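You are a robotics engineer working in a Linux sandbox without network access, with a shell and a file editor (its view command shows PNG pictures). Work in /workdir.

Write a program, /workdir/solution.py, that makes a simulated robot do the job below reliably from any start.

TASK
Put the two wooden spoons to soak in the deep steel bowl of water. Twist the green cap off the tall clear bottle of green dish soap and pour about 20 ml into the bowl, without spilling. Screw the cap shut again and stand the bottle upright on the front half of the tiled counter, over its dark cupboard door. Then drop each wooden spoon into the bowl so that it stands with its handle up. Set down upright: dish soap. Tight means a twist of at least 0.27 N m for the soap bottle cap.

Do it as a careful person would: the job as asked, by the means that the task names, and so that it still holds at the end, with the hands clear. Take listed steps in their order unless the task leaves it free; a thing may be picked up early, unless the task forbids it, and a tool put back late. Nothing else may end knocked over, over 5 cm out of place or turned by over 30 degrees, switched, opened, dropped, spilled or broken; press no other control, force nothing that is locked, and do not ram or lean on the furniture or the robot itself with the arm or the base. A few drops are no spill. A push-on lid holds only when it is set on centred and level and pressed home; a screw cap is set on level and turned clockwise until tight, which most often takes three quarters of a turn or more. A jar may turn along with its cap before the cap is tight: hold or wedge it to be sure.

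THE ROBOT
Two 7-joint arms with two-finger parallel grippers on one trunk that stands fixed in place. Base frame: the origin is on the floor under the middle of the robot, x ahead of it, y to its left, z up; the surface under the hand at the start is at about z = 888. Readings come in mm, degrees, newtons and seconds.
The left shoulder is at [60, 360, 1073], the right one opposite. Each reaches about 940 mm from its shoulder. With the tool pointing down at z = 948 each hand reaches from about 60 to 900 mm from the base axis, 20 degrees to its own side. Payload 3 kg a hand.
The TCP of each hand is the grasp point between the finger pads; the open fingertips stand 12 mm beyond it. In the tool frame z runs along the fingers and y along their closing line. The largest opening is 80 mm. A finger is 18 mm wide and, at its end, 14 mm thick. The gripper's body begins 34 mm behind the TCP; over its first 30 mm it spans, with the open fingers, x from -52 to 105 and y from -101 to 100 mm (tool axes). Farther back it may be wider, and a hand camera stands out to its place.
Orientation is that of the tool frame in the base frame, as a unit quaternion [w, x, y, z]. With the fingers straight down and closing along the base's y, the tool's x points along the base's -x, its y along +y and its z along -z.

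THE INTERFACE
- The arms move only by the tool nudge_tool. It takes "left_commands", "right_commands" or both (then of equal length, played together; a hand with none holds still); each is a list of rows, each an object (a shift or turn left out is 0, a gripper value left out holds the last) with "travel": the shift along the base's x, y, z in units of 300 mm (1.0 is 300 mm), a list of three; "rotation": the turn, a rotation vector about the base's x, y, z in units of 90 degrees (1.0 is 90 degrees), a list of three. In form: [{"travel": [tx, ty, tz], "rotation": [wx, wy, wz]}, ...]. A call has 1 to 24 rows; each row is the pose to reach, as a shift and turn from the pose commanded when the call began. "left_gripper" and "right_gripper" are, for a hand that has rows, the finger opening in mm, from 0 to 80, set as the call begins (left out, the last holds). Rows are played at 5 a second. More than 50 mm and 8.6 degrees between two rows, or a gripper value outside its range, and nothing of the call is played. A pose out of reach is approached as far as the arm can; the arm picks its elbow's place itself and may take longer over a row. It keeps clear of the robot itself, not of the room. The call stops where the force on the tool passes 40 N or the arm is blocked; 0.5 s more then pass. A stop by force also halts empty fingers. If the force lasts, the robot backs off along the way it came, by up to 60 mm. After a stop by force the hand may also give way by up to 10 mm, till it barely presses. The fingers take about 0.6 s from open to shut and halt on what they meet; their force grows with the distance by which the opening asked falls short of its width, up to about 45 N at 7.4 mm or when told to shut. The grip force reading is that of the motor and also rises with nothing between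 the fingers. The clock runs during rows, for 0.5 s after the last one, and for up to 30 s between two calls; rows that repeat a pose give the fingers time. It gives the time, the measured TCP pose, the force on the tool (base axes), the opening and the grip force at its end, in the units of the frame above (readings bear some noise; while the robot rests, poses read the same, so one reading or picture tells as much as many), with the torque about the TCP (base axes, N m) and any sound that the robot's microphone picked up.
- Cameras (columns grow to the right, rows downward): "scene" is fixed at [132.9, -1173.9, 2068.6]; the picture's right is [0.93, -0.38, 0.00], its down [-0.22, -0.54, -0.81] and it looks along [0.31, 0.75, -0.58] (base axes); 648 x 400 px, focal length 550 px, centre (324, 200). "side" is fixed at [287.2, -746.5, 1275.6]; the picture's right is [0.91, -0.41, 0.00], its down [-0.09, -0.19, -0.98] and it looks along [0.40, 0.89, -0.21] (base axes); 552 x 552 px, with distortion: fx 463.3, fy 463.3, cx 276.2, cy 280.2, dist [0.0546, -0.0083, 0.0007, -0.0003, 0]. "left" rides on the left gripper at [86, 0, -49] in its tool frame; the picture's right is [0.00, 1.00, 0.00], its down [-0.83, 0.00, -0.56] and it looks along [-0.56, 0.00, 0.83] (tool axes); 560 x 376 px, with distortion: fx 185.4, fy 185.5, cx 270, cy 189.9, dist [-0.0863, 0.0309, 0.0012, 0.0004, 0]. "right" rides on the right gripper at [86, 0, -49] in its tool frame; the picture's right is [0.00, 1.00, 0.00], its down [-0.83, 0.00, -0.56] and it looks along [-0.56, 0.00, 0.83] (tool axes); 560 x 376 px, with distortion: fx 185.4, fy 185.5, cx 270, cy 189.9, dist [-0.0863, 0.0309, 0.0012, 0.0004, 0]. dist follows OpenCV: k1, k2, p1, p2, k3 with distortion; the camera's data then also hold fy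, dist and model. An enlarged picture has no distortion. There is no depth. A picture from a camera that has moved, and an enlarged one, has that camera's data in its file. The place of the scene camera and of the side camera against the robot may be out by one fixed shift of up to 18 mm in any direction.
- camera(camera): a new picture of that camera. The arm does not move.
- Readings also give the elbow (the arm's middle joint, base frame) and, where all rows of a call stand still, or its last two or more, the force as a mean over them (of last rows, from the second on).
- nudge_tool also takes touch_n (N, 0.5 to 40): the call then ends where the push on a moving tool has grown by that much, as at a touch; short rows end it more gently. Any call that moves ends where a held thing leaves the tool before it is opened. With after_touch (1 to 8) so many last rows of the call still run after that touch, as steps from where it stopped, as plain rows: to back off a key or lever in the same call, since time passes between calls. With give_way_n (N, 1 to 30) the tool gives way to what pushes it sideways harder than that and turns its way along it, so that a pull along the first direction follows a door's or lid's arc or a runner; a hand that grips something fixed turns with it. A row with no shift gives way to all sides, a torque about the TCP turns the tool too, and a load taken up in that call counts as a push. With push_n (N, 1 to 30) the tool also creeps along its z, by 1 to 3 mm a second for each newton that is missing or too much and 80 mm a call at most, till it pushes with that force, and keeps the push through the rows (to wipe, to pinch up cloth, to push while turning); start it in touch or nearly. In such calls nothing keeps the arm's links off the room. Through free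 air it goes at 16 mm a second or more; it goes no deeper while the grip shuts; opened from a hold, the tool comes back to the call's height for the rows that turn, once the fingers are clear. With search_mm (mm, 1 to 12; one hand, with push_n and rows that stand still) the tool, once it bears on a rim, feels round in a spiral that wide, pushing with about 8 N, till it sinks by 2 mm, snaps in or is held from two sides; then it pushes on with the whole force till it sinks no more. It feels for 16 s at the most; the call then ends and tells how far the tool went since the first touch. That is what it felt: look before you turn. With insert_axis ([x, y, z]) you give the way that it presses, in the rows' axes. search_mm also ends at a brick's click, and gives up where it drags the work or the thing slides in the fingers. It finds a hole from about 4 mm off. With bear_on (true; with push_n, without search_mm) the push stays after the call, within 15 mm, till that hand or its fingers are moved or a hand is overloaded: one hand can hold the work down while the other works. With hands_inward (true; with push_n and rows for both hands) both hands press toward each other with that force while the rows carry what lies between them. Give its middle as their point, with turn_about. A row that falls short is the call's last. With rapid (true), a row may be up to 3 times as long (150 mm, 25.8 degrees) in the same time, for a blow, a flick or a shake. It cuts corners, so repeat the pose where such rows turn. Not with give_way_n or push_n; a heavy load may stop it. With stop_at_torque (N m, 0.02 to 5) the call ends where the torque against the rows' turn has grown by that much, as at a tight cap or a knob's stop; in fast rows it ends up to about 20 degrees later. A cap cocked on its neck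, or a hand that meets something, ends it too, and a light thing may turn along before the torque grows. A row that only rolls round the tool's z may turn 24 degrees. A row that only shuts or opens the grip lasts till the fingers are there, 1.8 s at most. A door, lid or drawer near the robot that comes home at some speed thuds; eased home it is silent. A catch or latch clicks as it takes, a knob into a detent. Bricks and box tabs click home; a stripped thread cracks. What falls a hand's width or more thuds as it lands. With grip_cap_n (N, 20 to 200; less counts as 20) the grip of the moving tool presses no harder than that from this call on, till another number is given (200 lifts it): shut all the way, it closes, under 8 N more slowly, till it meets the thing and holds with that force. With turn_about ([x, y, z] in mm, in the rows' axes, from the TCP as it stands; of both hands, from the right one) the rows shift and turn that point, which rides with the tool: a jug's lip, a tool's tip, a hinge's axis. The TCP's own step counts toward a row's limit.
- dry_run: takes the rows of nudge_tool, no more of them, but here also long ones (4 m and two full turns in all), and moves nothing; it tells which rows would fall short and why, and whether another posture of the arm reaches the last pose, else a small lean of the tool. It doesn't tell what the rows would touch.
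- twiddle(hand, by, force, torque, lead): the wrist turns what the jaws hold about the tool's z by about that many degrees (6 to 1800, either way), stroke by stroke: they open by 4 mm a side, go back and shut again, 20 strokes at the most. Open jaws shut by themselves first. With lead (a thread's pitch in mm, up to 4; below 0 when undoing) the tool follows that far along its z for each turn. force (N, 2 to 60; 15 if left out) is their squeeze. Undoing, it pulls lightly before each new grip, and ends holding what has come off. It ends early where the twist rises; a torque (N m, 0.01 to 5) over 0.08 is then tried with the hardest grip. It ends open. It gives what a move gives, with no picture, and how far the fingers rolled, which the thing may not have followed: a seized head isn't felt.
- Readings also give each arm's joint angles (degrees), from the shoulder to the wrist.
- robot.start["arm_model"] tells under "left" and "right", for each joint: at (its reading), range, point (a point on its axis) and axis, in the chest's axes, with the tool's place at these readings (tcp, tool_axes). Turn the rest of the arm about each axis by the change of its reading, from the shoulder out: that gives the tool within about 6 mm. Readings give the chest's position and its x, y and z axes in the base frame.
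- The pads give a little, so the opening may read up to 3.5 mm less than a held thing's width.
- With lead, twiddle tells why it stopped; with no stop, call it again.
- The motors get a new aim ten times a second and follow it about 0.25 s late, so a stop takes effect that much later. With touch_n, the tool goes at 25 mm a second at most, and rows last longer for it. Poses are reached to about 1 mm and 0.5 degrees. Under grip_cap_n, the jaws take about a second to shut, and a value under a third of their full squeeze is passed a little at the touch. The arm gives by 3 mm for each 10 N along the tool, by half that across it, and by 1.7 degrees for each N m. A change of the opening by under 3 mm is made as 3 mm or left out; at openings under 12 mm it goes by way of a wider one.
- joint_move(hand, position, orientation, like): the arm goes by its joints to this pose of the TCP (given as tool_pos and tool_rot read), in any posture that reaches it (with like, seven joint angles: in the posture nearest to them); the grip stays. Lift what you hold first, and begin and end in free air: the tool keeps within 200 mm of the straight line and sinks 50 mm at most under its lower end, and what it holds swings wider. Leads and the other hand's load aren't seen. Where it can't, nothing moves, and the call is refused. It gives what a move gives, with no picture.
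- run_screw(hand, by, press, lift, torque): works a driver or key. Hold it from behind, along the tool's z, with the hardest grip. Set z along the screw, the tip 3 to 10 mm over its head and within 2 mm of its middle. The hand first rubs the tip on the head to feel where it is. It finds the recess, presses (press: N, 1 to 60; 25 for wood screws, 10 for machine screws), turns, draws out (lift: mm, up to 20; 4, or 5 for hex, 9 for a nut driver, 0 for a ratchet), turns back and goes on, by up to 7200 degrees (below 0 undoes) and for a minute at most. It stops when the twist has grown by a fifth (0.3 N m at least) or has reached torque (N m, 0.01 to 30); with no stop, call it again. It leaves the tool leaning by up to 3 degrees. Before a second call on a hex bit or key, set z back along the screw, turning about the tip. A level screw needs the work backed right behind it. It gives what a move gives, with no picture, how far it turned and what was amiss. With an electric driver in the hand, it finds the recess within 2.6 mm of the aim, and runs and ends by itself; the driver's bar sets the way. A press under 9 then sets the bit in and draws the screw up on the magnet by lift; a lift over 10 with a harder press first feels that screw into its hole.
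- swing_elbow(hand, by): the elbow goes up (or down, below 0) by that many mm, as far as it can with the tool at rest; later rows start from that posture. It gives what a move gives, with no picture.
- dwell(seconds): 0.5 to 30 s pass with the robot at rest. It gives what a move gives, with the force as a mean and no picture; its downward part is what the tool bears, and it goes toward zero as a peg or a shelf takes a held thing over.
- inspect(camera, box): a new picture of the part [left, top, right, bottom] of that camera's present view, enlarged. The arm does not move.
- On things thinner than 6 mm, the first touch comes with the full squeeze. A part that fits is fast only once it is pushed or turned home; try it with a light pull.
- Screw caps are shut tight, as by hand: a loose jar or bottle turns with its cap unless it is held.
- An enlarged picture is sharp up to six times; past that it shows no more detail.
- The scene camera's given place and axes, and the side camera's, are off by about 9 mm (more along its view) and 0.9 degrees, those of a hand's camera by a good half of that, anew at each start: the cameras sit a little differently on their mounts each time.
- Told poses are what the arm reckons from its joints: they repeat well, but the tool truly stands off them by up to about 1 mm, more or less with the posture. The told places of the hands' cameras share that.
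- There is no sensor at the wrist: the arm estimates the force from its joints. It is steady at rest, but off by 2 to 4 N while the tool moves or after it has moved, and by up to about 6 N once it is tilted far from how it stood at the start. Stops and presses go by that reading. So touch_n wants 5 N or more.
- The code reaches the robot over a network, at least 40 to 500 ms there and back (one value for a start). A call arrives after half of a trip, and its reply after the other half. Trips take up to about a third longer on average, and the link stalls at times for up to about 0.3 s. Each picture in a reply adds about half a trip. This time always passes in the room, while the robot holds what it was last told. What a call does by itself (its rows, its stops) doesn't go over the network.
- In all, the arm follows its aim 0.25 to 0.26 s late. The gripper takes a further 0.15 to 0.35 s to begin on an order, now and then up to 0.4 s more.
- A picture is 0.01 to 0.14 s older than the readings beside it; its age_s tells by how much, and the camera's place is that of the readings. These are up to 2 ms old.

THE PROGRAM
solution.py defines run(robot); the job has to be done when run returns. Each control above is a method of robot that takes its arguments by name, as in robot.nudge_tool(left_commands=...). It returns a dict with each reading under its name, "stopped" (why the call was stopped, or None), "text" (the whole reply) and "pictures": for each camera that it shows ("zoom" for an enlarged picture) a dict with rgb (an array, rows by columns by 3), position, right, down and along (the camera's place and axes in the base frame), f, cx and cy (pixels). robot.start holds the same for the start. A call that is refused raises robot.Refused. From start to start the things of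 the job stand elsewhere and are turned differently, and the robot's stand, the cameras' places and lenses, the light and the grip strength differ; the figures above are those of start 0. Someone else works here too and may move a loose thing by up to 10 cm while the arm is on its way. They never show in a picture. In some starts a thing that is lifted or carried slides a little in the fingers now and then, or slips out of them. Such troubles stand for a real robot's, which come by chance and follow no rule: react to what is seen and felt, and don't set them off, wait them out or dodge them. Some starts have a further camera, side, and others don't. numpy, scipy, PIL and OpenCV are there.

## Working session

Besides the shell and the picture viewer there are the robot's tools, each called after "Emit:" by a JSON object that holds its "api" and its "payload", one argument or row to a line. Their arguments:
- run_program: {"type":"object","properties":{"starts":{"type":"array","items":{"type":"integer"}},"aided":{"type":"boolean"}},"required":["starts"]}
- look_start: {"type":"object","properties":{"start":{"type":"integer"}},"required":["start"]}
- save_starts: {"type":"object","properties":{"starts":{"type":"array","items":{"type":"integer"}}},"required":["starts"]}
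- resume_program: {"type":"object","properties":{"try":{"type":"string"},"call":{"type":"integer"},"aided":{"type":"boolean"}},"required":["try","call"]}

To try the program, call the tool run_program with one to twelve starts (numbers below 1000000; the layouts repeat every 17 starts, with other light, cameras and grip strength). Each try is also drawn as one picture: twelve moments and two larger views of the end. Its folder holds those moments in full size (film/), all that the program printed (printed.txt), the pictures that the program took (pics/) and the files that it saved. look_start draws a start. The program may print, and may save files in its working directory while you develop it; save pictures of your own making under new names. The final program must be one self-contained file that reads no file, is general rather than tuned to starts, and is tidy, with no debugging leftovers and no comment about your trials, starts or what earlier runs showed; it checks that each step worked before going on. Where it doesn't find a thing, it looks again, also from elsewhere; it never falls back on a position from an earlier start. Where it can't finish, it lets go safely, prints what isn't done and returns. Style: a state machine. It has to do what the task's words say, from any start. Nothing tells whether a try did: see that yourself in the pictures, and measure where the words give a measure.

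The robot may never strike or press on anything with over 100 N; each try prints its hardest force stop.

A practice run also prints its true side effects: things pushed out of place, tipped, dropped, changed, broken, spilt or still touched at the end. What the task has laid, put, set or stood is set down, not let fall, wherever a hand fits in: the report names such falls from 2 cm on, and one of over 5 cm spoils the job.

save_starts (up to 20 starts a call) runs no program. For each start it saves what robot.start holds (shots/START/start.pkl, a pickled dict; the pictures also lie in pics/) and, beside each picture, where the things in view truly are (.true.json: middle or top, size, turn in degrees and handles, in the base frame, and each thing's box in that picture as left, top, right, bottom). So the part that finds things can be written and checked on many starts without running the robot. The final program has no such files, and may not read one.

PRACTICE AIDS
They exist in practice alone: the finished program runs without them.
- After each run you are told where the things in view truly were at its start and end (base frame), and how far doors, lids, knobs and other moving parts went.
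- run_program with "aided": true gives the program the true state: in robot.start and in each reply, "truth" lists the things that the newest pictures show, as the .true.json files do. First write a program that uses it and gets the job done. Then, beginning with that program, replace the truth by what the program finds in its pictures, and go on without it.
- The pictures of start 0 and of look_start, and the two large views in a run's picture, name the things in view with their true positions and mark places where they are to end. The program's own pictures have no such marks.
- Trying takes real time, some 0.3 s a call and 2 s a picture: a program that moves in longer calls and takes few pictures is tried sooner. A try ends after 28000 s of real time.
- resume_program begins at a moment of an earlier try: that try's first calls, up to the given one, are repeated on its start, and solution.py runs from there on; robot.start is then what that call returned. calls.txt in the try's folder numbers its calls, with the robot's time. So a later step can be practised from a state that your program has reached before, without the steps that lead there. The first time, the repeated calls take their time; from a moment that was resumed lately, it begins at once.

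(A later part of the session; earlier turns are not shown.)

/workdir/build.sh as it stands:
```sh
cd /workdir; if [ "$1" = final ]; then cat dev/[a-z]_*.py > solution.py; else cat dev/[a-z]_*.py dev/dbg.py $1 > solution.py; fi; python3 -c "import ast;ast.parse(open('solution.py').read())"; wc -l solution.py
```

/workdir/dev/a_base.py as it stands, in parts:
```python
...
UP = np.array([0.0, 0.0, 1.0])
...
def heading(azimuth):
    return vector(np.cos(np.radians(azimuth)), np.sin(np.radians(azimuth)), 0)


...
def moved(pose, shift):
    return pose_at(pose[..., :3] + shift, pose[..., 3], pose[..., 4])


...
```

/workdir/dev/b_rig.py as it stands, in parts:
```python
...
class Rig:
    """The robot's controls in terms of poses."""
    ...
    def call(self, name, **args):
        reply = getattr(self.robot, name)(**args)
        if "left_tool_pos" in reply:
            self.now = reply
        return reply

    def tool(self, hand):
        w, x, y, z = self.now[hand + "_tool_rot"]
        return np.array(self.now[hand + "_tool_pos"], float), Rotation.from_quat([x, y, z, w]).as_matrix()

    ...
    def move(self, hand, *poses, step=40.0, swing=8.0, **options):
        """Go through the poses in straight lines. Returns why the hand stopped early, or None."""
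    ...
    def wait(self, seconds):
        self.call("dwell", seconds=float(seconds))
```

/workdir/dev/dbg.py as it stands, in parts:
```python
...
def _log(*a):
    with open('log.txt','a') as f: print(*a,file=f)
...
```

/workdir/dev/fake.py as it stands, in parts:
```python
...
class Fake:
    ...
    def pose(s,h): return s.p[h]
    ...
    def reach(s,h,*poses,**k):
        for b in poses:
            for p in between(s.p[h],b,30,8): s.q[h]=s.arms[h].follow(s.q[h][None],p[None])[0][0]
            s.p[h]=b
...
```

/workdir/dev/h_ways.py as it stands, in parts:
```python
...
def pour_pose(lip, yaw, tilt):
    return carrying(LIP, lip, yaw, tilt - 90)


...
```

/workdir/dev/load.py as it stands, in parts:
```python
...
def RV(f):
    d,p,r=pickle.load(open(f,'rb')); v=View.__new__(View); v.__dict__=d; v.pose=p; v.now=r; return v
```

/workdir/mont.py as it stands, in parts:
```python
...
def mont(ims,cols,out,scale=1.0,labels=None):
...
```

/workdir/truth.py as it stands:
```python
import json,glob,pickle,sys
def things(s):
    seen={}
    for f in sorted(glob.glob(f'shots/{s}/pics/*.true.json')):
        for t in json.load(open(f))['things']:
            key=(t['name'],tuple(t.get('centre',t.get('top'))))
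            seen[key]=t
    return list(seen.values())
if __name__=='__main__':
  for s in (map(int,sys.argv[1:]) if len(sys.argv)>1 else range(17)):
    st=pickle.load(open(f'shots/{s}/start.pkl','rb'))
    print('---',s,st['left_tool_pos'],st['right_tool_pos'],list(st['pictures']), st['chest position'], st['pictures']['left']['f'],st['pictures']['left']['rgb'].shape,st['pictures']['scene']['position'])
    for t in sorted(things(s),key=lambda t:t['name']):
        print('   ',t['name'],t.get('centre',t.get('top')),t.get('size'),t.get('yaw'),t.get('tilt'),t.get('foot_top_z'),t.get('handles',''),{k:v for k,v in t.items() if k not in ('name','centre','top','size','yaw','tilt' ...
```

```bash
cd /workdir && cat dev/g_plan.py dev/h_ways.py dev/load.py dev/fake.py dev/t3.py
```

```text
# ---------------------------------------------------------------- arm model and way finding

# Balls (x, y, z, radius) in the tool frame that cover fingers, gripper body, camera and wrist housing.
HAND_BALLS = np.array([(0, y, z, 28) for y in (-75, -38, 0, 38, 75) for z in (-61, -85)]
                      + [(0, -25, -16, 16), (0, 25, -16, 16), (*CAMERA_AT, 22), (50, 0, -72, 14),
                         (0, 0, -135, 50), (-62, 0, -125, 28), (0, 0, -195, 55), (0, 0, -230, 50)], float)
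NO_LOAD = np.zeros((0, 4))
ARM_RADII = np.array([58, 52, 42, 45, 62, 66, 66, 65], float)

# Fixed things and the things that stand in the corner, in the counter's frame, as upright prisms:
# x from, x to, y from, y to, height from, height to, and the radius by which the outline is grown.
WORKTOP = np.array([(-180, 500, -1500, 1500, -900, 0, 0)], float)
FURNITURE = np.array([
    (415, 900, -1500, 1500, 0, 1500, 0),      # the wall
    (115, 500, 180, 1500, 0, 1500, 0),        # the side panel
    (40, 500, 200, 1500, 400, 1500, 0),       # the shelf with the oven
    (-60, 500, 230, 1500, 0, 190, 0),         # things on the next counter
    (250, 500, -1500, -650, 0, 280, 0),       # the back of the next sink
    (185, 270, -362, -362, 0, 90, 15),        # the spout
    (249, 249, -414, -310, 0, 86, 28),        # the taps
    (180, 235, 118, 118, 0, 242, 45),         # the bottles in the corner
    (267, 322, 14, 14, 0, 186, 28),
    (332, 400, 78, 160, 0, 290, 32),
], float)


class Arm:
    """Kinematics of one arm for many postures at once."""

    def __init__(self, start, hand):
        model, chest, chest_axes = start["arm_model"][hand], start["chest position"], np.array(start["chest axes"])
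        self.side = 1 if hand == "left" else -1
        self.zero, self.range = np.array(model["at"]), np.array(model["range"])
        self.pivots = chest + np.array([*model["point"], model["tcp"]]) @ chest_axes
        self.spins = np.array(model["axis"]) @ chest_axes
        self.spins /= norm(self.spins)[:, None]
        self.cross = np.cross(np.eye(3), self.spins[:, None])
        self.tool = Rotation.from_matrix((np.array(model["tool_axes"]) @ chest_axes).T).as_matrix()

    def forward(self, joints):
        """The joints' points with the TCP last, the joints' axes, and the tool's axes."""
        angles = np.radians(joints - self.zero)[..., None, None]
        turns = np.eye(3) + np.sin(angles) * self.cross + (1 - np.cos(angles)) * (self.cross @ self.cross)
        points, spins, axes = [np.tile(self.pivots[0], (len(joints), 1))], [], np.eye(3)
        for i in range(7):
            axes = axes @ turns[:, i]
            spins.append(axes @ self.spins[i])
            points.append(points[-1] + axes @ (self.pivots[i + 1] - self.pivots[i]))
        return np.stack(points, 1), np.stack(spins, 1), axes @ self.tool

    def follow(self, joints, poses):
        """The nearest postures that reach the poses, and how far they miss them."""
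        goal = axes_of(poses)
        for step in range(4):
            points, spins, axes = self.forward(joints)
            miss = np.c_[(poses[:, :3] - points[:, 7]) / 300, np.cross(axes, goal, axis=1).sum(2) / 2]
            if step == 3:
                return joints, norm(miss) * 300
            jacobian = np.concatenate([np.cross(spins, points[:, 7:] - points[:, :7]) / 300, spins], 2)
            square = jacobian.transpose(0, 2, 1) @ jacobian + 2e-3 * np.eye(6)
            joints = joints + np.degrees(jacobian @ np.linalg.solve(square, miss[..., None]))[..., 0]

    def slack(self, joints):
        """How many degrees the posture keeps from the joints' limits and from a stretched elbow."""
        limits = np.minimum(joints - self.range[:, 0], self.range[:, 1] - joints).min(-1)
        return np.minimum(limits, joints[..., 3] - 30)

    def balls(self, joints, load=NO_LOAD):
        """Centres and radii of balls that cover the arm, the hand and its load."""
        points, spins, axes = self.forward(joints)
        elbow, wrist, aside = points[:, 3], points[:, 4], self.side * spins[:, 5]
        forearm = wrist - elbow
        arm = np.stack([wrist, wrist - 75 * aside, elbow + 0.75 * forearm - 70 * aside,
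                        elbow + 0.55 * forearm - 40 * aside, elbow + 0.35 * forearm,
                        elbow - 45 * spins[:, 3], elbow + 45 * spins[:, 3], (points[:, 1] + points[:, 2]) / 2], 1)
        held = np.concatenate([np.broadcast_to(part, (len(joints), *part.shape[-2:])) for part in (HAND_BALLS, load)], 1)
        centres = points[:, 7:] + held[..., :3] @ axes.transpose(0, 2, 1)
        return np.concatenate([arm, centres], 1), np.c_[np.tile(ARM_RADII, (len(joints), 1)), held[..., 3]]


def prism_distance(points, prisms):
    """From each point to the nearest prism; below 0 inside one."""
    points, prisms = points.astype(np.float32)[..., None], prisms.astype(np.float32).T
    x, y, z = (np.maximum(prisms[2 * i] - points[..., i, :], points[..., i, :] - prisms[2 * i + 1]) for i in range(3))
    flat = np.hypot(np.maximum(x, 0), np.maximum(y, 0)) + np.minimum(np.maximum(x, y), 0) - prisms[6]
    return (np.hypot(np.maximum(flat, 0), np.maximum(z, 0)) + np.minimum(np.maximum(flat, z), 0)).min(-1)


class Ways:
    """Candidate ways of one hand, followed side by side; those that fail drop out as they go.

    A way's merit is 1 with ample room and joint range all along it, and 0 at the least that will do.
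    """

    def __init__(self, planner, hand, pose, joints):
        self.planner, self.hand, self.arm = planner, hand, planner.arms[hand]
        self.notes = {"pose": pose[None], "joints": joints[None], "merit": np.ones(1)}

    def __getitem__(self, name):
        return self.notes[name]

    def __len__(self):
        return len(self["merit"])

    def note(self, **values):
        self.notes.update({name: np.array(value) for name, value in values.items()})

    def keep(self, which):
        self.notes = {name: values[which] for name, values in self.notes.items()}

    def branch(self, **options):
        """Split each way into one for every combination of the options."""
        which, *values = choices(np.arange(len(self)), *options.values())
        self.keep(which)
        self.note(**dict(zip(options, values)))

    def turn_to(self, yaw):
        """Split each way into the turns left and right to a yaw (noted as "yaw")."""
        self.note(yaw=self["pose"][:, 3] + (yaw - self["pose"][:, 3]) % 360)
        self.branch(round_about=(0, -360))
        self.note(yaw=self["yaw"] + self["round_about"])
        self.keep(abs(self["yaw"] - self["pose"][:, 3]) < 300)

    def go(self, name, poses, load=None, ignore=()):
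        """Extend each way in a straight line to its pose, which is noted under name."""
        self.note(**{name: np.broadcast_to(poses, (len(self), 5)), "origin": self["pose"]})
        if not len(self):
            return
        count = len(between(self["pose"], self[name], 35.0, 12.0))
        for share in np.arange(1, count + 1) / count:
            pose = self["origin"] + share * (self[name] - self["origin"])
            joints, miss = self.arm.follow(self["joints"], pose)
            room = self.planner.room(self.hand, joints, NO_LOAD if load is None else self[load], ignore)
            merit = np.min([self["merit"], (room - 6) / 30, (self.arm.slack(joints) - 8) / 20, 2 - miss], 0)
            self.note(pose=pose, joints=joints, merit=merit)
            self.keep(merit > 0)
            if not len(self):
                return

    def rank(self, bonus, count):
        """Keep the count best ways, the best first."""
        self.keep(np.argsort(-(self["merit"] + bonus), kind="stable")[:count])

    def first(self):
        return {name: values[0] for name, values in self.notes.items()}


class Planner:
    """What stands where, and how much room a posture leaves."""

    def __init__(self, rig, start, counter):
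        self.rig, self.counter = rig, counter
        self.arms = {hand: Arm(start, hand) for hand in HANDS}
        self.things = {"furniture": FURNITURE}

    def put(self, name, *columns):
        """Note a thing as upright cylinders, each (point on its top, length, radius)."""
        tops = [(*self.counter.local(top), length, radius) for top, length, radius in columns]
        self.things[name] = np.reshape([(x, x, y, y, h - length, h, radius) for x, y, h, length, radius in tops], (-1, 7))

    def ways(self, hand):
        return Ways(self, hand, self.rig.pose(hand), self.rig.joints(hand))

    def room(self, hand, joints, load, ignore):
        centres, radii = self.arms[hand].balls(joints, load)
        local, own = self.counter.local(centres), len(ARM_RADII) + len(HAND_BALLS)
        rooms = [3 * (prism_distance(local[:, :own], WORKTOP) - radii[:, :own])]    # its height is sure: less room will do
        for part, skipped in ((slice(own), ignore), (slice(own, None), (*ignore, "bowl", "flat spoons"))):
            prisms = np.concatenate([prisms for name, prisms in self.things.items() if name not in skipped])
            rooms.append(prism_distance(local[:, part], prisms) - radii[:, part])
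        if "other hand" not in ignore:
            other = HANDS[hand == "left"]
            others, sizes = (values[0] for values in self.arms[other].balls(self.rig.joints(other)[None]))
            rooms.append((spatial.distance.cdist(centres.reshape(-1, 3), others) - sizes).min(1).reshape(radii.shape) - radii)
        return np.concatenate(rooms, 1).min(1)


# ---------------------------------------------------------------- the ways that the job needs

WAIST, SHORT = 100.0, 8.0           # the bottle is held this high, the TCP this far short of its axis
LIP = np.array([162.0, 0.0, 20.0])  # the lower edge of its mouth in the tool frame
BOTTLE_BALLS = np.array([(x, 0, SHORT, r) for x, r in ((-65, 42), (0, 34), (60, 37), (110, 30), (150, 15))], float)
CAP_GRIP = 262.0


def route(ways, target, **options):
    """Extend the ways to a pose, straight or by way of higher ground nearer the robot."""
    ways.note(target=np.broadcast_to(target, (len(ways), 5)))
    ways.turn_to(ways["target"][:, 3])
    ways.branch(level=(0, 1130, 1240, 1340), back=(0, 150))
    ways.note(target=pose_at(ways["target"][:, :3], ways["yaw"], ways["target"][:, 4]))
    for name, end in (("up", "pose"), ("over", "target")):
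        via = ways[end].copy()
        via[:, 0] -= ways["back"] * (name == "over")
        via[:, 2] = np.maximum(via[:, 2], ways["level"])
        ways.go(name, via, **options)
    ways.go("end", ways["target"], **options)
    ways.rank(-ways["level"] / 8000 - ways["back"] / 1000, len(ways))


def hold_ways(ways, foot, azimuth):
    """The right hand comes level to the bottle's waist."""
    ways.note(foot=foot, azimuth=azimuth)
    ways.turn_to(ways["azimuth"] - 180)
    for name, back, height, lean in (("high", 230, 230, -50), ("before", 110, WAIST, -90), ("hold", SHORT, WAIST, -90)):
        point = ways["foot"] - back * heading(ways["azimuth"]) + height * UP
        ways.go(name, pose_at(point, ways["yaw"], lean), ignore=("bottle", "other hand"))


def pour_pose(lip, yaw, tilt):
    return carrying(LIP, lip, yaw, tilt - 90)


def pour_ways(ways, bowl, ignore=()):
    """The held bottle goes up, over to the bowl, and tips about its lip."""
    ways.branch(aim=np.arange(80, 125, 10))
    ways.note(load=np.tile(BOTTLE_BALLS, (len(ways), 1, 1)),
              yaw=ways["pose"][:, 3] + wrap(ways["aim"] - 180 - ways["pose"][:, 3]),
              lip=bowl.centre - 15 * heading(ways["aim"]) + [-15, 0, 60])
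    options = {"load": "load", "ignore": ("bottle", *ignore)}
    ways.go("lifted", moved(ways["pose"], 50 * UP), **options)
    for name, shift, tilt in (("away", (-60, 140, 250), 20), ("near", (-20, 30, 150), 55),
                              ("ready", (0, 0, 40), 80), ("level", (0, 0, 0), 92), ("tipped", (0, 0, 0), 112)):
        ways.go(name, pour_pose(ways["lip"] + shift, ways["yaw"], tilt), **options)


def gauge_poses(foot, azimuth):
    """Poses from which the left camera sees the soap's level, the best first."""
    rise, aside, distance, aim = choices((30, 38, 46), (10, 25, 40), (300, 250), (0, 6))
    yaw = azimuth - 90 - aside
    eye = foot + distance[:, None] * (np.sin(np.radians(rise))[:, None] * UP - np.cos(np.radians(rise))[:, None] * heading(yaw))
    return carrying(CAMERA_AT, eye + 10 * UP, yaw, 56 - rise - aim)


def gauge_ways(planner, foot, azimuth, ignore=()):
    """The left hand goes from over the bottle to where it can read the level."""
    ways, poses = planner.ways("left"), gauge_poses(foot, azimuth)
    ways.go("above", pose_at(foot + (CAP_GRIP + 60) * UP, ways["pose"][0, 3]), ignore=ignore)
    ways.branch(index=np.arange(len(poses)))
    ways.turn_to(poses[ways["index"], 3])
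    ways.note(gauge=pose_at(poses[ways["index"], :3], ways["yaw"], poses[ways["index"], 4]))
    ways.go("aside", pose_at(at_height(ways["gauge"], foot[2] + CAP_GRIP + 40), ways["yaw"]), ignore=ignore)
    ways.go("gauge", ways["gauge"], ignore=ignore)
    ways.rank(-ways["index"] / 30, 1)
    return ways


def free_places(counter, spoons):
    """Places over the cupboard door that are clear of the spoons, and how well each keeps out of the arms' way."""
    x, y = choices(np.arange(-70, 71, 20), np.arange(-50, 91, 20))
    places, clear = counter.place(x, y), np.ones(len(x), bool)
    for spoon in spoons:
        clear &= spatial.distance.cdist(places, spoon.at(np.linspace(0, SPOON, 30))).min(1) > 70
    return places[clear], (y - 0.5 * x)[clear] / 200


def plan_work(planner, bowl, spoons):
    """Choose where and how turned the bottle stands while it is open. Returns its foot and azimuth."""
    ways, (places, worth) = planner.ways("right"), free_places(planner.counter, spoons)
    ways.branch(index=np.arange(len(places)), azimuth=np.arange(50, 95, 10))
    hold_ways(ways, places[ways["index"]], ways["azimuth"])
    ways.rank(0.5 * worth[ways["index"]], 120)
    pour_ways(ways, bowl, ("other hand",))
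    ways.rank(0.5 * worth[ways["index"]], len(ways))
    best = (-np.inf, None, None)
    for i in np.sort(np.unique(ways["index"], return_index=True)[1])[:30]:
        gauge = gauge_ways(planner, ways["foot"][i], ways["azimuth"][i], ("other hand", "bottle"))
        if len(gauge):
            merit = min(ways["merit"][i], gauge["merit"][0]) + 0.5 * worth[ways["index"][i]] - gauge["index"][0] / 30
            if merit > best[0]:
                best = (merit, ways["foot"][i], ways["azimuth"][i])
        if best[0] > ways["merit"][i] + 0.5 * worth[ways["index"][i]] - 0.1:
            break
    if best[1] is None:
        raise Trouble("there is no place where both hands can work on the bottle")
    return best[1:]
import sys; sys.path.insert(0,'.'); sys.path.insert(0,'dev')
import glob as _g
for _f in sorted(_g.glob('dev/[a-z]_*.py')): exec(compile(open(_f).read(),_f,'exec'))
NOHOOK=1; exec(open('dev/dbg.py').read())
from truth import things
from mont import mont
def L(d,n): return pickle.load(open(f'runs/{d}/{n}.pkl','rb'))
def poseof(r,h):
    b=Rig.__new__(Rig); b.now=r; return b.tool(h)
_m={}
def mountof(d,h):
    import os
    f=f'runs/{d}/{h}_mount.pkl'
    if not os.path.exists(f):
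        (a,r),(o,_)=L(d,h+'_f0'),L(d,h+'_f80'); pickle.dump(find_mount(View(a),View(o),poseof(r,h))[0],open(f,'wb'))
    return pickle.load(open(f,'rb'))
def LV(d,n,h):
    p,r=L(d,n); f,r2=L(d,h+'_full'); t=tile_colour(View(f,poseof(r2,h)[1]@mountof(d,h)),counterof(d)); return View(p,poseof(r,h)[1]@mountof(d,h),t)
def counterof(d):
    o,yaw=L(d,'counter'); return Counter(o[0],o[1],yaw)
def u8(a,k,o=128): return np.clip(o+a*k,0,255).astype(np.uint8)[::-1,::-1].copy()
def RV(f):
    d,p,r=pickle.load(open(f,'rb')); v=View.__new__(View); v.__dict__=d; v.pose=p; v.now=r; return v
exec(open('dev/load.py').read())
class Fake:
    def __init__(s,st):
        s.arms={h:Arm(st,h) for h in HANDS}; s.q={h:np.array(st[h+'_joint angles']) for h in HANDS}
        r=Rig.__new__(Rig); r.now=st; r.yaw=dict.fromkeys(HANDS,0.); s.p={h:r.pose(h) for h in HANDS}
    def pose(s,h): return s.p[h]
    def joints(s,h): return s.q[h]
    def reach(s,h,*poses,**k):
        for b in poses:
            for p in between(s.p[h],b,30,8): s.q[h]=s.arms[h].follow(s.q[h][None],p[None])[0][0]
            s.p[h]=b
def scene(n):
    st=pickle.load(open(f'shots/{n}/start.pkl','rb')); A=things(n); T={t['name']:t for t in A}; G=np.array(T['tiled counter'].get('centre',T['tiled counter'].get('top')))
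    C=Counter(G[0],G[1],0); rig=Fake(st); P=Planner(rig,st,C); bowl=Bowl(C.place(106,-379,23),(8.3,-1))
    spoons=[Spoon(at_height(np.array(t['centre']),894)+heading(t['yaw'])*149.5,heading(t['yaw'])) for t in A if t['name']=='wooden spoon']
    P.put('bowl',(bowl.centre+15*UP,100,103))
    rig.reach('right',pose_at(C.place(-60,-400,345))); rig.reach('left',pose_at(C.place(-60,-90,350)))
    return C,rig,P,bowl,spoons,at_height(np.array(T['dish soap bottle']['centre']),TOP)
def why(P,h,q,load=NO_LOAD):
    c,r=P.arms[h].balls(q[None],load); l=P.counter.local(c)[0]; out=[]
    for n,pr in [*P.things.items(),('top',WORKTOP)]:
        for k,p in enumerate(pr):
            d=prism_distance(l,p[None])-r[0]; out.append((round(float(d.min())),n,k,int(d.argmin())))
    return sorted(out)[:3],'slack %.0f'%P.arms[h].slack(q)
exec(open('dev/fake.py').read())
for n in (0,1,2,3,4,6,7,14,16):
    C,rig,P,bowl,spoons,B=scene(n); t0=time.time()
    try: foot,az=plan_work(P,bowl,spoons)
    except Trouble as e: print(n,e); continue
    t=time.time()-t0
    w=P.ways('right'); hold_ways(w,foot[None],[az]); m=w['merit'].copy(); q=w['joints'][0]; pour_ways(w,bowl,('other hand',)); w.rank(0,1)
    g=gauge_ways(P,foot,az,('other hand',))
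    print(n,C.origin[:2],C.local(foot)[:2],az,'%.1fs'%t,m,q.round(),w['merit'],w['aim'],w['joints'][0].round(),g['merit'],g['index'])
```

```bash
cd /workdir && cat runs/011_start1/log.txt | cut -c1-260; ls runs
```

```text
    find_counter (Counter[634.5 255.7 888. ] -0.7, 0.90) 0.7s
1 t3 nudge r  [ 569.6 -144.1 1238.1    0.     0. ] F [1.5 0.6 1.4] w 79.9 q [22, -1, 1, 95, 0, 86, 23] 
2 t5 nudge r {'right_gripper': 0.0} [ 569.6 -144.1 1238.1    0.     0. ] F [1.4 0.6 1.4] w 0.0 q [22, -1, 1, 95, 0, 86, 23] 
3 t6 dwell r {'seconds': 0.5} [ 569.6 -144.1 1238.1    0.     0. ] F [1.3 0.3 1.3] w 0.0 q [22, -1, 1, 95, 0, 86, 23] 
4 v004_r_calibrate
5 t8 nudge r {'right_gripper': 80.0} [ 569.6 -144.1 1238.1    0.     0. ] F [1.3 0.3 1.2] w 79.5 q [22, -1, 1, 95, 0, 86, 23] 
6 t9 dwell r {'seconds': 0.5} [ 569.6 -144.1 1238.1    0.     0. ] F [1.5 0.4 1.3] w 79.5 q [22, -1, 1, 95, 0, 86, 23] 
7 v007_r_calibrate
    find_mount ([-1.9 -0.   1.3], 0.85) 0.8s
8 t12 nudge l  [ 572.8  166.5 1237.7   -0.1   -0. ] F [1.5 0.  0.6] w 79.9 q [8, -2, 12, 96, 0, 86, 20] 
9 t14 nudge l {'left_gripper': 0.0} [ 573.2  166.4 1237.6   -0.1   -0. ] F [ 1.7  0.  -2.1] w 0.0 q [8, -2, 12, 96, 0, 86, 20] 
10 t15 dwell r {'seconds': 0.5} [ 569.8 -143.9 1238.     0.     0. ] F [0.6 0.7 0.5] w 79.5 q [22, -1, 1, 95, 0, 86, 23] 
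11 v011_l_calibrate
12 t17 nudge l {'left_gripper': 80.0} [ 573.2  166.4 1237.7   -0.1   -0. ] F [ 1.8 -0.1 -2.2] w 79.9 q [8, -2, 12, 96, 0, 86, 20] 
13 t18 dwell r {'seconds': 0.5} [ 569.8 -143.9 1238.     0.     0. ] F [0.6 0.8 0.6] w 79.5 q [22, -1, 1, 95, 0, 86, 23] 
14 v014_l_calibrate
    find_mount ([2.8 0.4 9.2], 0.62) 0.8s
15 v015_r_get_bearings
    find_counter (Counter[631.3 254.1 888. ] -0.2, 0.87) 0.8s
===== survey 15
16 t22 nudge r  [ 569.7 -145.6 1238.     0.     0. ] F [0.5 0.5 0.8] w 79.5 q [22, -1, 1, 95, 0, 86, 23] 
17 v017_r_survey
18 t24 nudge l  [ 571.5  164.5 1238.6   -0.1   -0. ] F [ 0.9  1.8 -0.1] w 79.9 q [8, -2, 12, 96, 0, 86, 20] 
19 v019_l_survey
    find_foot [555.3 254.1 888. ] 0.1s
20 v020_r_look_for_bowl
    find_bowl (Bowl[ 734.1 -128.3  911. ][ 8.3 -1.5], 0.78) 0.4s
21 v021_l_look_over
22 v022_l_look_over
23 v023_r_look_over
24 v024_r_look_over
    find_spoons (Spoon[ 543.8 -145.2  894. ] az 73.6 m 0.87, Spoon[791.6 134.3 894. ] az -171.5 m 0.80) 1.7s
    plan_work ([621.6 344.2 888. ], 80) 1.8s
===== place_bottle 24
25 t31 nudge l  [ 554.8  253.9 1224.6  -44.5    0.2] F [ 1.8 -1.8  0.5] w 79.9 q [6, -10, 5, 107, 1, 83, -33] 
26 v026_l_look_at_cap
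    find_cap ([568.8 266.1 888. ], 0.83) 0.1s
27 t33 nudge l  [ 569.1  266.1 1224.7  -45.    -0.4] F [ 0.4 -0.7  0. ] w 79.9 q [6, -8, 4, 105, 0, 83, -35] 
28 v028_l_look_at_cap
    find_cap ([569.5 266.6 888. ], 0.81) 0.0s
29 v029_l_look_at_yaw
    find_yaw (25.81, 0.87) 0.3s
30 t35 nudge l {'left_gripper': 60.0} [ 569.   266.  1224.7  -45.    -0.4] F [ 0.3 -0.6  0.3] w 59.9 q [6, -8, 4, 105, 0, 83, -35] 
31 t38 nudge l  [ 569.5  266.6 1190.3  -99.2    0.1] F [-0.5 -0.1  0.6] w 59.9 q [9, -8, 2, 110, 0, 78, -89] 
32 v032_l_look_at_cap
    find_cap ([569.5 268.9 888. ], 0.69) 0.0s
33 t40 nudge l {'touch_n': 8} [ 569.2  268.7 1150.3  -99.2   -0. ] F [0.3 0.5 1. ] w 59.9 q [9, -8, 1, 116, 0, 72, -89] 
34 t42 nudge l {'left_gripper': 0.0} [ 569.3  268.7 1150.4  -99.2    0. ] F [0.5 0.5 1.2] w 30.3 q [9, -8, 1, 116, 0, 72, -89] 
35 t43 nudge l  [ 569.3  268.6 1158.3  -99.2    0.1] F [ 0.4  0.8 -0.9] w 30.3 q [9, -8, 1, 114, 0, 74, -89] 
36 t46 nudge l  [ 621.2  344.7 1157.9  -45.4   -0. ] F [ 0.5 -0.1 -1.2] w 30.3 q [3, 0, -2, 106, 0, 74, -44] 
37 t47 nudge l {'touch_n': 6} [ 621.9  344.1 1150.2  -44.9   -0. ] F [1.7 0.4 3.4] w 30.3 q [3, 0, -2, 107, 0, 73, -43] 
38 t49 nudge l {'left_gripper': 60.0} [ 622.   343.8 1149.2  -44.9   -0. ] F [0.6 0.2 2. ] w 60.7 q [3, 0, -2, 107, 0, 73, -43] 
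39 t50 nudge l  [ 621.8  344.2 1209.   -44.9   -0. ] F [ 1.4  0.1 -0.7] w 60.7 q [3, 0, -1, 98, 0, 82, -43] 
40 t52 nudge l  [ 621.8  344.4 1225.   -44.9   -0. ] F [ 0.8  1.7 -0.8] w 60.7 q [3, 0, -1, 96, 0, 84, -43] 
41 v041_l_look_at_cap
    find_cap ([621.9 343.2 888. ], 0.93) 0.0s
42 v042_l_look_at_yaw
    find_yaw (82.03, 0.84) 0.3s
===== hold_bottle 42
43 t57 nudge r {'right_gripper': 80.0} [607.1 234.3 988.1 -98.  -89.8] F [-4.2  2.7  2. ] w 79.5 q [24, 44, 21, 89, 119, 48, 32] 
44 t58 nudge l  [ 622.   342.5 1225.4  -44.9    0.1] F [1.3 1.2 0.3] w 60.7 q [3, 0, -1, 95, 0, 84, -43] 
45 v045_l_look_at_cap
    find_cap ([621.9 342.9 888. ], 0.92) 0.0s
46 t60 nudge r  [620.  334.7 987.4 -97.9 -89.8] F [-3.1  2.2  3. ] w 79.5 q [36, 60, 20, 61, 113, 38, 41] 
47 t62 nudge r {'right_gripper': 0.0} [620.1 334.7 987.7 -98.  -90.2] F [-1.9  2.5  2.5] w 38.9 q [36, 60, 20, 61, 114, 38, 40] 
===== open_bottle 47
48 t64 nudge l {'left_gripper': 60.0} [ 622.1  342.7 1225.3  -44.9    0.1] F [ 0.5 -0.3  0.8] w 60.7 q [3, 0, -1, 95, 0, 84, -43] 
49 t65 nudge l  [ 621.2  343.3 1190.2  -44.9   -0. ] F [ 0.1 -0.4  0. ] w 60.7 q [3, 0, -1, 101, 0, 79, -43] 
50 v050_l_look_at_cap
    find_cap ([618.9 345.2 888. ], 0.80) 0.0s
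51 t68 nudge l {'touch_n': 8} [ 619.3  344.8 1149.3  -44.9   -0. ] F [1.1 0.4 1.7] w 60.7 q [3, 0, -1, 107, 0, 73, -43] 
52 t69 nudge l {'left_gripper': 0.0} [ 619.3  344.9 1149.4  -44.9   -0. ] F [1.4 0.7 1. ] w 30.3 q [3, 0, -1, 107, 0, 73, -43] 
53 t93 twidd l {'by': -720, 'force': 45, 'torque': 1.0, 'lead': -3.3} [ 621.2  345.  1157.7   94.6   -0.2] F [ 1.   1.  -0.1] w 30.3 q [2, 0, 0, 106, 0, 74, 96] fingers rolled: -320.0 | strokes: 3 | stopped: it has come off its thread and is still held
54 t94 nudge l {'touch_n': 9} [ 621.1  345.1 1177.8   94.6   -0.2] F [ 0.9  0.2 -0.6] w 30.3 q [2, 0, 0, 103, 0, 77, 96] 
55 t95 nudge l  [ 621.1  345.2 1212.7   94.6   -0.2] F [0.9 0.1 0.5] w 30.3 q [2, 0, 0, 98, 0, 82, 96] 
56 t100 nudge l  [ 485.7  431.4 1111.4  -32.6   10. ] F [ 0.5 -0.3 -0.4] w 30.3 q [7, -27, -17, 141, -2, 57, -41] 
57 t102 nudge l  [ 485.5  431.6 1030.7  -32.9   19.9] F [ 1.7 -0.3 -0.9] w 30.3 q [11, -25, -24, 154, 7, 36, -51] 
58 v058_l_read_level
    find_soap (60.23, [-0.2 -1.7 -3.7], 0.37) 0.1s
===== pour 58
59 t106 nudge r  [ 726.1 -173.1 1057.5  -69.9  -50.2] F [ 1.6  0.7 -2.9] w 38.5 q [5, 36, -3, 76, 49, 90, 63] 
60 t109 nudge r  [ 779.2 -293.2  997.6  -70.     2.1] F [ 0.4  0.1 -0.4] w 38.5 q [22, 37, -22, 79, 12, 66, 69] 
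61 t112 nudge r  [ 778.  -288.  1020.3  -70.1   10.8] F [ 0.8  1.5 -1.6] w 38.5 q [28, 35, -26, 81, 4, 64, 75] 
62 t122 dwell r {'seconds': 10.0} [ 778.  -288.1 1020.3  -70.1   10.8] F [ 0.7  1.6 -1.5] w 38.5 q [28, 35, -26, 81, 4, 64, 75] 
63 t127 nudge r  [ 669.4   43.9 1065.   -77.5  -75.7] F [-0.4  1.9 -1.5] w 38.5 q [14, 33, 8, 89, 78, 74, 60] 
64 t130 nudge r  [ 621.   335.5 1013.3  -98.   -89.9] F [-2.5  0.3 -0.3] w 38.5 q [35, 58, 22, 61, 111, 36, 43] 
65 t132 nudge r {'touch_n': 6} [621.1 335.7 991.6 -98.1 -89.8] F [-2.6  1.9  1.5] w 38.5 q [36, 60, 20, 60, 113, 37, 41] right joints allow a turn about the tool's z of: [80.0, -260.0] | stopped in row 2 (right hand): the force on the tool changed by as much a
66 v066_l_read_level
    find_soap (60.45, [ 0.7  4.8 -1.8], 0.47) 0.1s
===== pour 66
67 t137 nudge r  [ 726.1 -172.5 1057.5  -70.   -50. ] F [-0.1  2.8 -1.3] w 38.1 q [5, 36, -3, 75, 48, 89, 63] 
68 t140 nudge r  [ 779.9 -294.2  997.3  -69.6    1.9] F [-0.4  1.6 -0.8] w 38.1 q [22, 37, -22, 79, 12, 66, 69] 
69 t142 nudge r  [ 776.2 -286.2 1027.6  -70.3   13.2] F [ 0.9  1.  -1.9] w 38.1 q [29, 34, -26, 81, 2, 65, 76] 
70 t153 dwell r {'seconds': 10.0} [ 776.2 -286.2 1027.6  -70.3   13.2] F [ 1.   1.  -1.8] w 38.1 q [29, 34, -26, 81, 2, 65, 76] 
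71 t157 nudge r  [ 669.8   44.6 1065.7  -78.1  -75.6] F [-1.   1.9 -1. ] w 38.1 q [13, 33, 8, 90, 78, 73, 60] 
72 t160 nudge r  [ 621.   335.6 1012.8  -97.9  -89.8] F [-3.   0.3 -0.9] w 38.1 q [34, 58, 23, 61, 110, 36, 42] 
73 t162 nudge r {'touch_n': 6} [620.9 335.1 991.9 -98.  -90.3] F [-2.1  2.3  0.6] w 38.1 q [35, 60, 21, 61, 113, 38, 40] right joints allow a turn about the tool's z of: [80.0, -260.0] | stopped in row 2 (right hand): the force on the tool changed by as much a
74 v074_l_read_level
    find_soap (45.12, [ 0.7  4.7 -2.1], 0.42) 0.0s
===== pour 74
75 t167 nudge r  [ 726.3 -172.2 1057.8  -70.   -50.1] F [-0.9  0.9 -2.4] w 38.1 q [4, 36, -2, 75, 48, 89, 63] 
76 t170 nudge r  [ 779.2 -294.3  996.5  -70.     1.7] F [-0.4  1.4 -0.5] w 38.1 q [22, 37, -22, 79, 12, 66, 69] 
77 t172 nudge r  [ 776.6 -284.8 1030.2  -70.    14.4] F [ 1.3  1.2 -1.1] w 38.1 q [29, 34, -27, 81, 0, 64, 77] 
78 t183 dwell r {'seconds': 10.0} [ 776.6 -285.1 1029.9  -70.    14.4] F [ 1.5  1.2 -0.8] w 38.1 q [29, 34, -27, 81, 0, 64, 77] 
79 t188 nudge r  [ 674.9   14.6 1068.7  -75.9  -74.1] F [-2.   1.3 -0.9] w 38.1 q [10, 33, 9, 89, 74, 77, 61] 
80 t191 nudge r  [ 620.2  336.1 1012.9  -98.1  -90. ] F [-3.5  1.9 -0.6] w 38.1 q [34, 58, 23, 61, 111, 36, 42] 
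81 t193 nudge r {'touch_n': 6} [621.2 335.3 991.7 -98.1 -90.3] F [-2.2  3.   0.8] w 38.1 q [34, 60, 23, 60, 111, 37, 41] right joints allow a turn about the tool's z of: [80.0, -260.0] | stopped in row 2 (right hand): the force on the tool changed by as much a
82 v082_l_read_level
    find_soap (36.14, [ 0.4  2.7 -3.4], 0.40) 0.0s
===== close_bottle 82
83 t198 nudge l  [ 604.   355.9 1210.    78.4    0. ] F [0.  0.  0.9] w 30.3 q [-1, -3, 1, 102, 0, 81, 79] 
84 t199 nudge l  [ 621.4  344.8 1212.5   94.6   -0.4] F [-0.1 -1.1  1.9] w 30.3 q [0, 0, 2, 98, 0, 83, 96] 
85 t200 nudge l  [ 621.1  344.8 1178.2   94.8   -0.1] F [1.5 0.  0.3] w 30.3 q [0, 0, 2, 103, 0, 77, 96] 
86 t202 nudge l {'touch_n': 6} [ 621.   345.  1160.    94.8   -0. ] F [ 0.7 -0.8  0.9] w 30.3 q [0, 0, 2, 106, 0, 74, 96] left joints allow a turn about the tool's z of: [300.0, -20.0] | stopped in row 1 (left hand): the force on the tool changed by as much as
87 t244 twidd l {'by': 720, 'force': 45, 'torque': 0.45, 'lead': 3.3} [ 622.1  345.3 1157.9  -45.8   -0.3] F [ 1.6 -0.7  1.1] w 21.8 q [0, 0, 1, 106, -1, 74, -44] heard: thud, thud, thud | fingers rolled: 366.0 | strokes: 5 | stopped: the grip shut on nothing
88 t246 nudge l {'left_gripper': 60.0} [ 622.1  345.3 1158.   -45.8   -0.3] F [ 1.  -0.7  1. ] w 59.6 q [0, 0, 1, 106, -1, 74, -44] 
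89 t247 nudge l  [ 621.3  345.1 1217.6  -45.8   -0.2] F [1.1 0.4 0.3] w 59.6 q [0, 0, 1, 97, 0, 83, -44] 
90 t249 nudge l  [ 619.2  345.  1225.   -45.    -0.2] F [ 1.4 -0.7  0.1] w 59.6 q [0, 0, 1, 96, 0, 84, -44] 
91 v091_l_look_at_cap
    find_cap ([610.9 356.4 888. ], 0.02) 0.0s
92 t250 nudge l  [ 619.   344.9 1225.   -45.     0.3] F [ 0.8  0.9 -0.9] w 59.6 q [0, -1, 1, 97, 0, 84, -43] 
93 v093_l_look_at_cap
    find_cap ([567.9 391.2 888. ], 0.11) 0.7s
002_start0
003_start0
004_start0
005_start0
006_start0
007_start0
008_start0
009_start0
010_start1
010_start2
010_start3
010_start4
010_start5
010_start6
011_start1
```

```bash
cd /workdir && ls runs/011_start1 runs/011_start1/pics | head -80; cat > /tmp/a.py <<'E'
exec(open('dev/load.py').read())
fs=['v045_l_look_at_cap','v050_l_look_at_cap','v091_l_look_at_cap','v093_l_look_at_cap','v058_l_read_level','v066_l_read_level','v074_l_read_level','v082_l_read_level']
ims=[cv2.resize(RV(f'runs/011_start1/{f}.pkl').rgb,(480,400)) for f in fs]
mont(ims,4,'v/a.png',1,fs)
E
python3 /tmp/a.py; cat mont.py
```

```text
runs/011_start1:
calls.txt
film
film.png
log.txt
pics
printed.txt
solution.py
v004_r_calibrate.pkl
v007_r_calibrate.pkl
v011_l_calibrate.pkl
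v014_l_calibrate.pkl
v015_r_get_bearings.pkl
v017_r_survey.pkl
v019_l_survey.pkl
v020_r_look_for_bowl.pkl
v021_l_look_over.pkl
v022_l_look_over.pkl
v023_r_look_over.pkl
v024_r_look_over.pkl
v026_l_look_at_cap.pkl
v028_l_look_at_cap.pkl
v029_l_look_at_yaw.pkl
v032_l_look_at_cap.pkl
v041_l_look_at_cap.pkl
v042_l_look_at_yaw.pkl
v045_l_look_at_cap.pkl
v050_l_look_at_cap.pkl
v058_l_read_level.pkl
v066_l_read_level.pkl
v074_l_read_level.pkl
v082_l_read_level.pkl
v091_l_look_at_cap.pkl
v093_l_look_at_cap.pkl

runs/011_start1/pics:
000_left.json
000_left.png
000_right.json
000_right.png
000_scene.json
000_scene.png
000_side.json
000_side.png
005_zoom.json
005_zoom.png
008_zoom.json
008_zoom.png
013_zoom.json
013_zoom.png
017_zoom.json
017_zoom.png
018_right.json
018_right.png
020_right.json
020_right.png
023_left.json
023_left.png
024_zoom.json
024_zoom.png
025_zoom.json
025_zoom.png
026_zoom.json
026_zoom.png
027_zoom.json
027_zoom.png
028_zoom.json
028_zoom.png
031_zoom.json
031_zoom.png
033_zoom.json
033_zoom.png
034_zoom.json
034_zoom.png
038_zoom.json
038_zoom.png
049_zoom.json
049_zoom.png
050_zoom.json
050_zoom.png
import sys,cv2,numpy as np
def mont(ims,cols,out,scale=1.0,labels=None):
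    ims=[cv2.resize(i,None,fx=scale,fy=scale,interpolation=cv2.INTER_AREA if scale<1 else cv2.INTER_CUBIC) for i in ims]
    h=max(i.shape[0] for i in ims);w=max(i.shape[1] for i in ims)
    rows=(len(ims)+cols-1)//cols
    M=np.zeros((rows*h,cols*w,3),np.uint8)
    for k,i in enumerate(ims):
        i=i.copy()
        if i.ndim==2:i=cv2.cvtColor(i,cv2.COLOR_GRAY2BGR)
        if labels: cv2.putText(i,str(labels[k]),(4,16),0,0.5,(0,255,255),1)
        M[k//cols*h:k//cols*h+i.shape[0],k%cols*w:k%cols*w+i.shape[1]]=i
    cv2.imwrite(out,M)
if __name__=='__main__':
    out,cols,scale=sys.argv[1],int(sys.argv[2]),float(sys.argv[3])
    fs=sys.argv[4:]
    mont([cv2.imread(f) for f in fs],cols,out,scale,[f[-28:] for f in fs])
```

View /workdir/v/a.png

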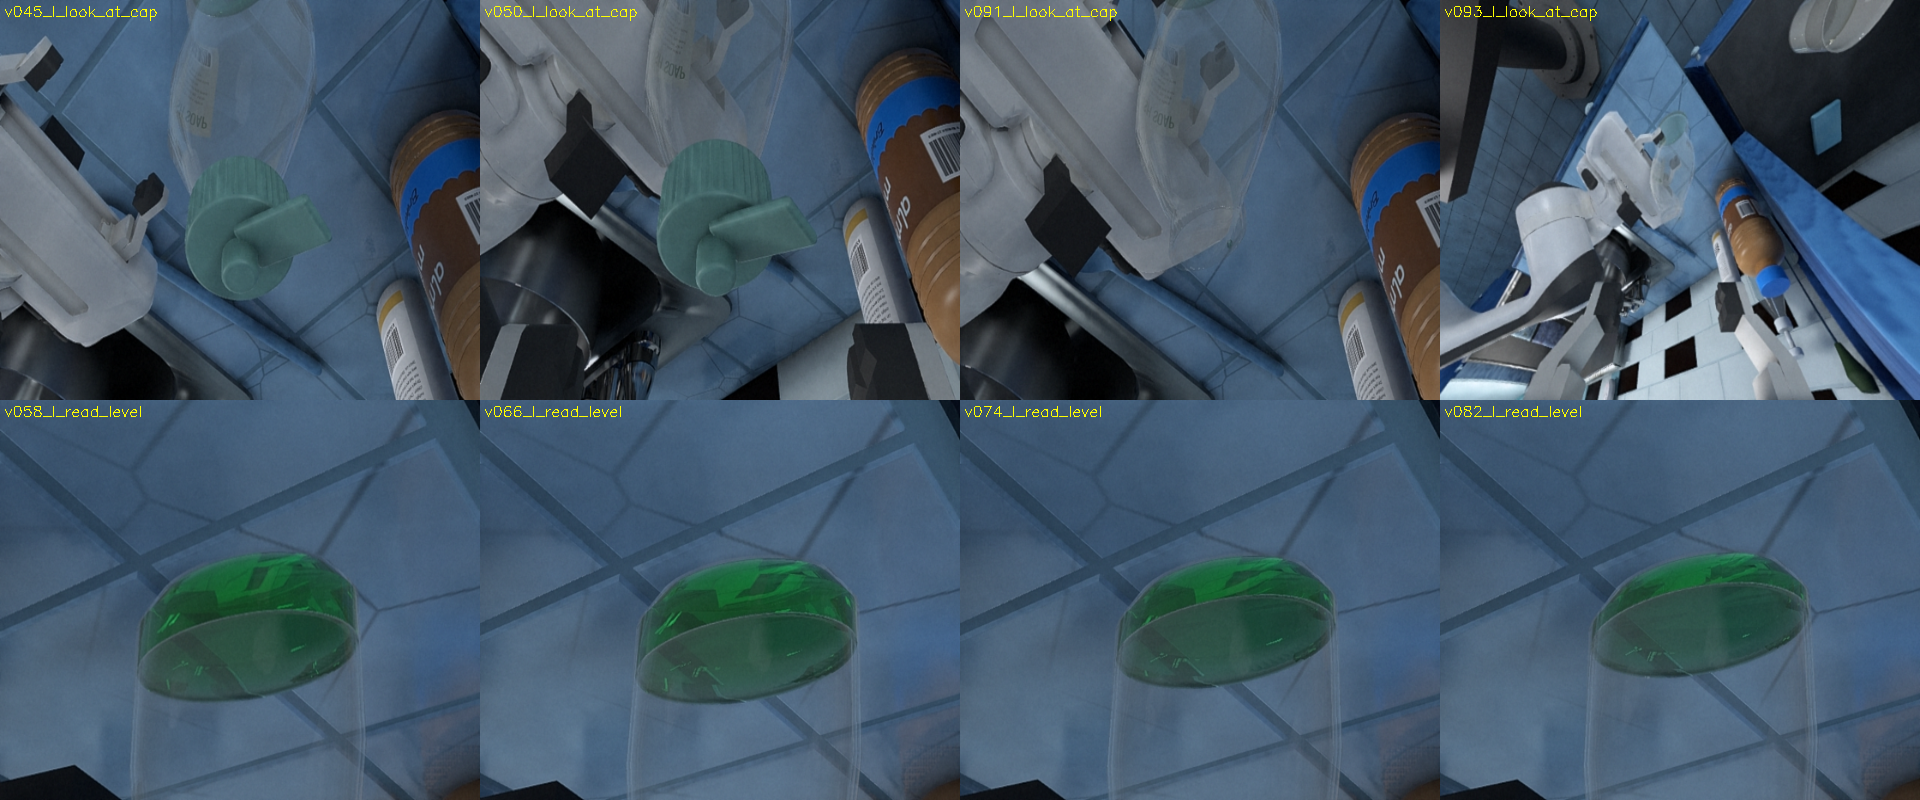

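```bash
cd /workdir && sed -n '55,70p' runs/011_start1/calls.txt | cut -c1-150; cat > /tmp/x.py <<'E'
def run(robot):
    rig=Rig(robot); rig.yaw={'left':-33,'right':-98}
    def tr(tag):
        r=rig.call('camera',camera='scene'); rig.call('camera',camera='right')
        p,ax=rig.tool('right')
        for t in r['truth']:
            if 'soap bottle' in t['name'] and 'centre' in t and 'cap' not in t['name']:
                _log(tag,{k:v for k,v in t.items() if k!='box'},'in tool',(np.array(t['centre'])-p)@ax)
    tr('start')
    hold=rig.pose('right'); lip=np.array([734.1,-128.3,911.])-15*heading(110)+[-15,0,60]; yaw=-70
    there=[moved(hold,50*UP)]+[pour_pose(lip+s,yaw,t) for s,t in (((-60, 140, 250), 20),((-20, 30, 150), 55),((0, 0, 40), 80),((0, 0, 0), 92))]
    for i,p in enumerate(there):
        rig.reach('right',p,step=30,swing=6); tr('there%d'%i)
    for a in (96,99,100.8,102):
        rig.reach('right',pour_pose(lip,yaw,a)); rig.wait(4); tr('tilt%s'%a)
        rig.call('inspect',camera='side',box=[200,230,360,390])
    for i,p in enumerate(there[::-1]):
        rig.reach('right',p,step=30,swing=6); tr('back%d'%i)
    rig.reach('right',moved(hold,20*UP)); rig.move('right',hold,touch_n=6); tr('down')
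E
sh build.sh /tmp/x.py
```

```text
55 95.4 s nudge_tool
56 100.1 s nudge_tool
57 101.5 s nudge_tool
58 101.6 s inspect
59 106.4 s nudge_tool
60 109.2 s nudge_tool
61 111.7 s nudge_tool
62 122.2 s dwell
63 127.0 s nudge_tool
64 130.0 s nudge_tool
65 131.9 s nudge_tool
66 132.0 s inspect
67 136.8 s nudge_tool
68 139.6 s nudge_tool
69 142.0 s nudge_tool
70 152.6 s dwell
1126 solution.py
```

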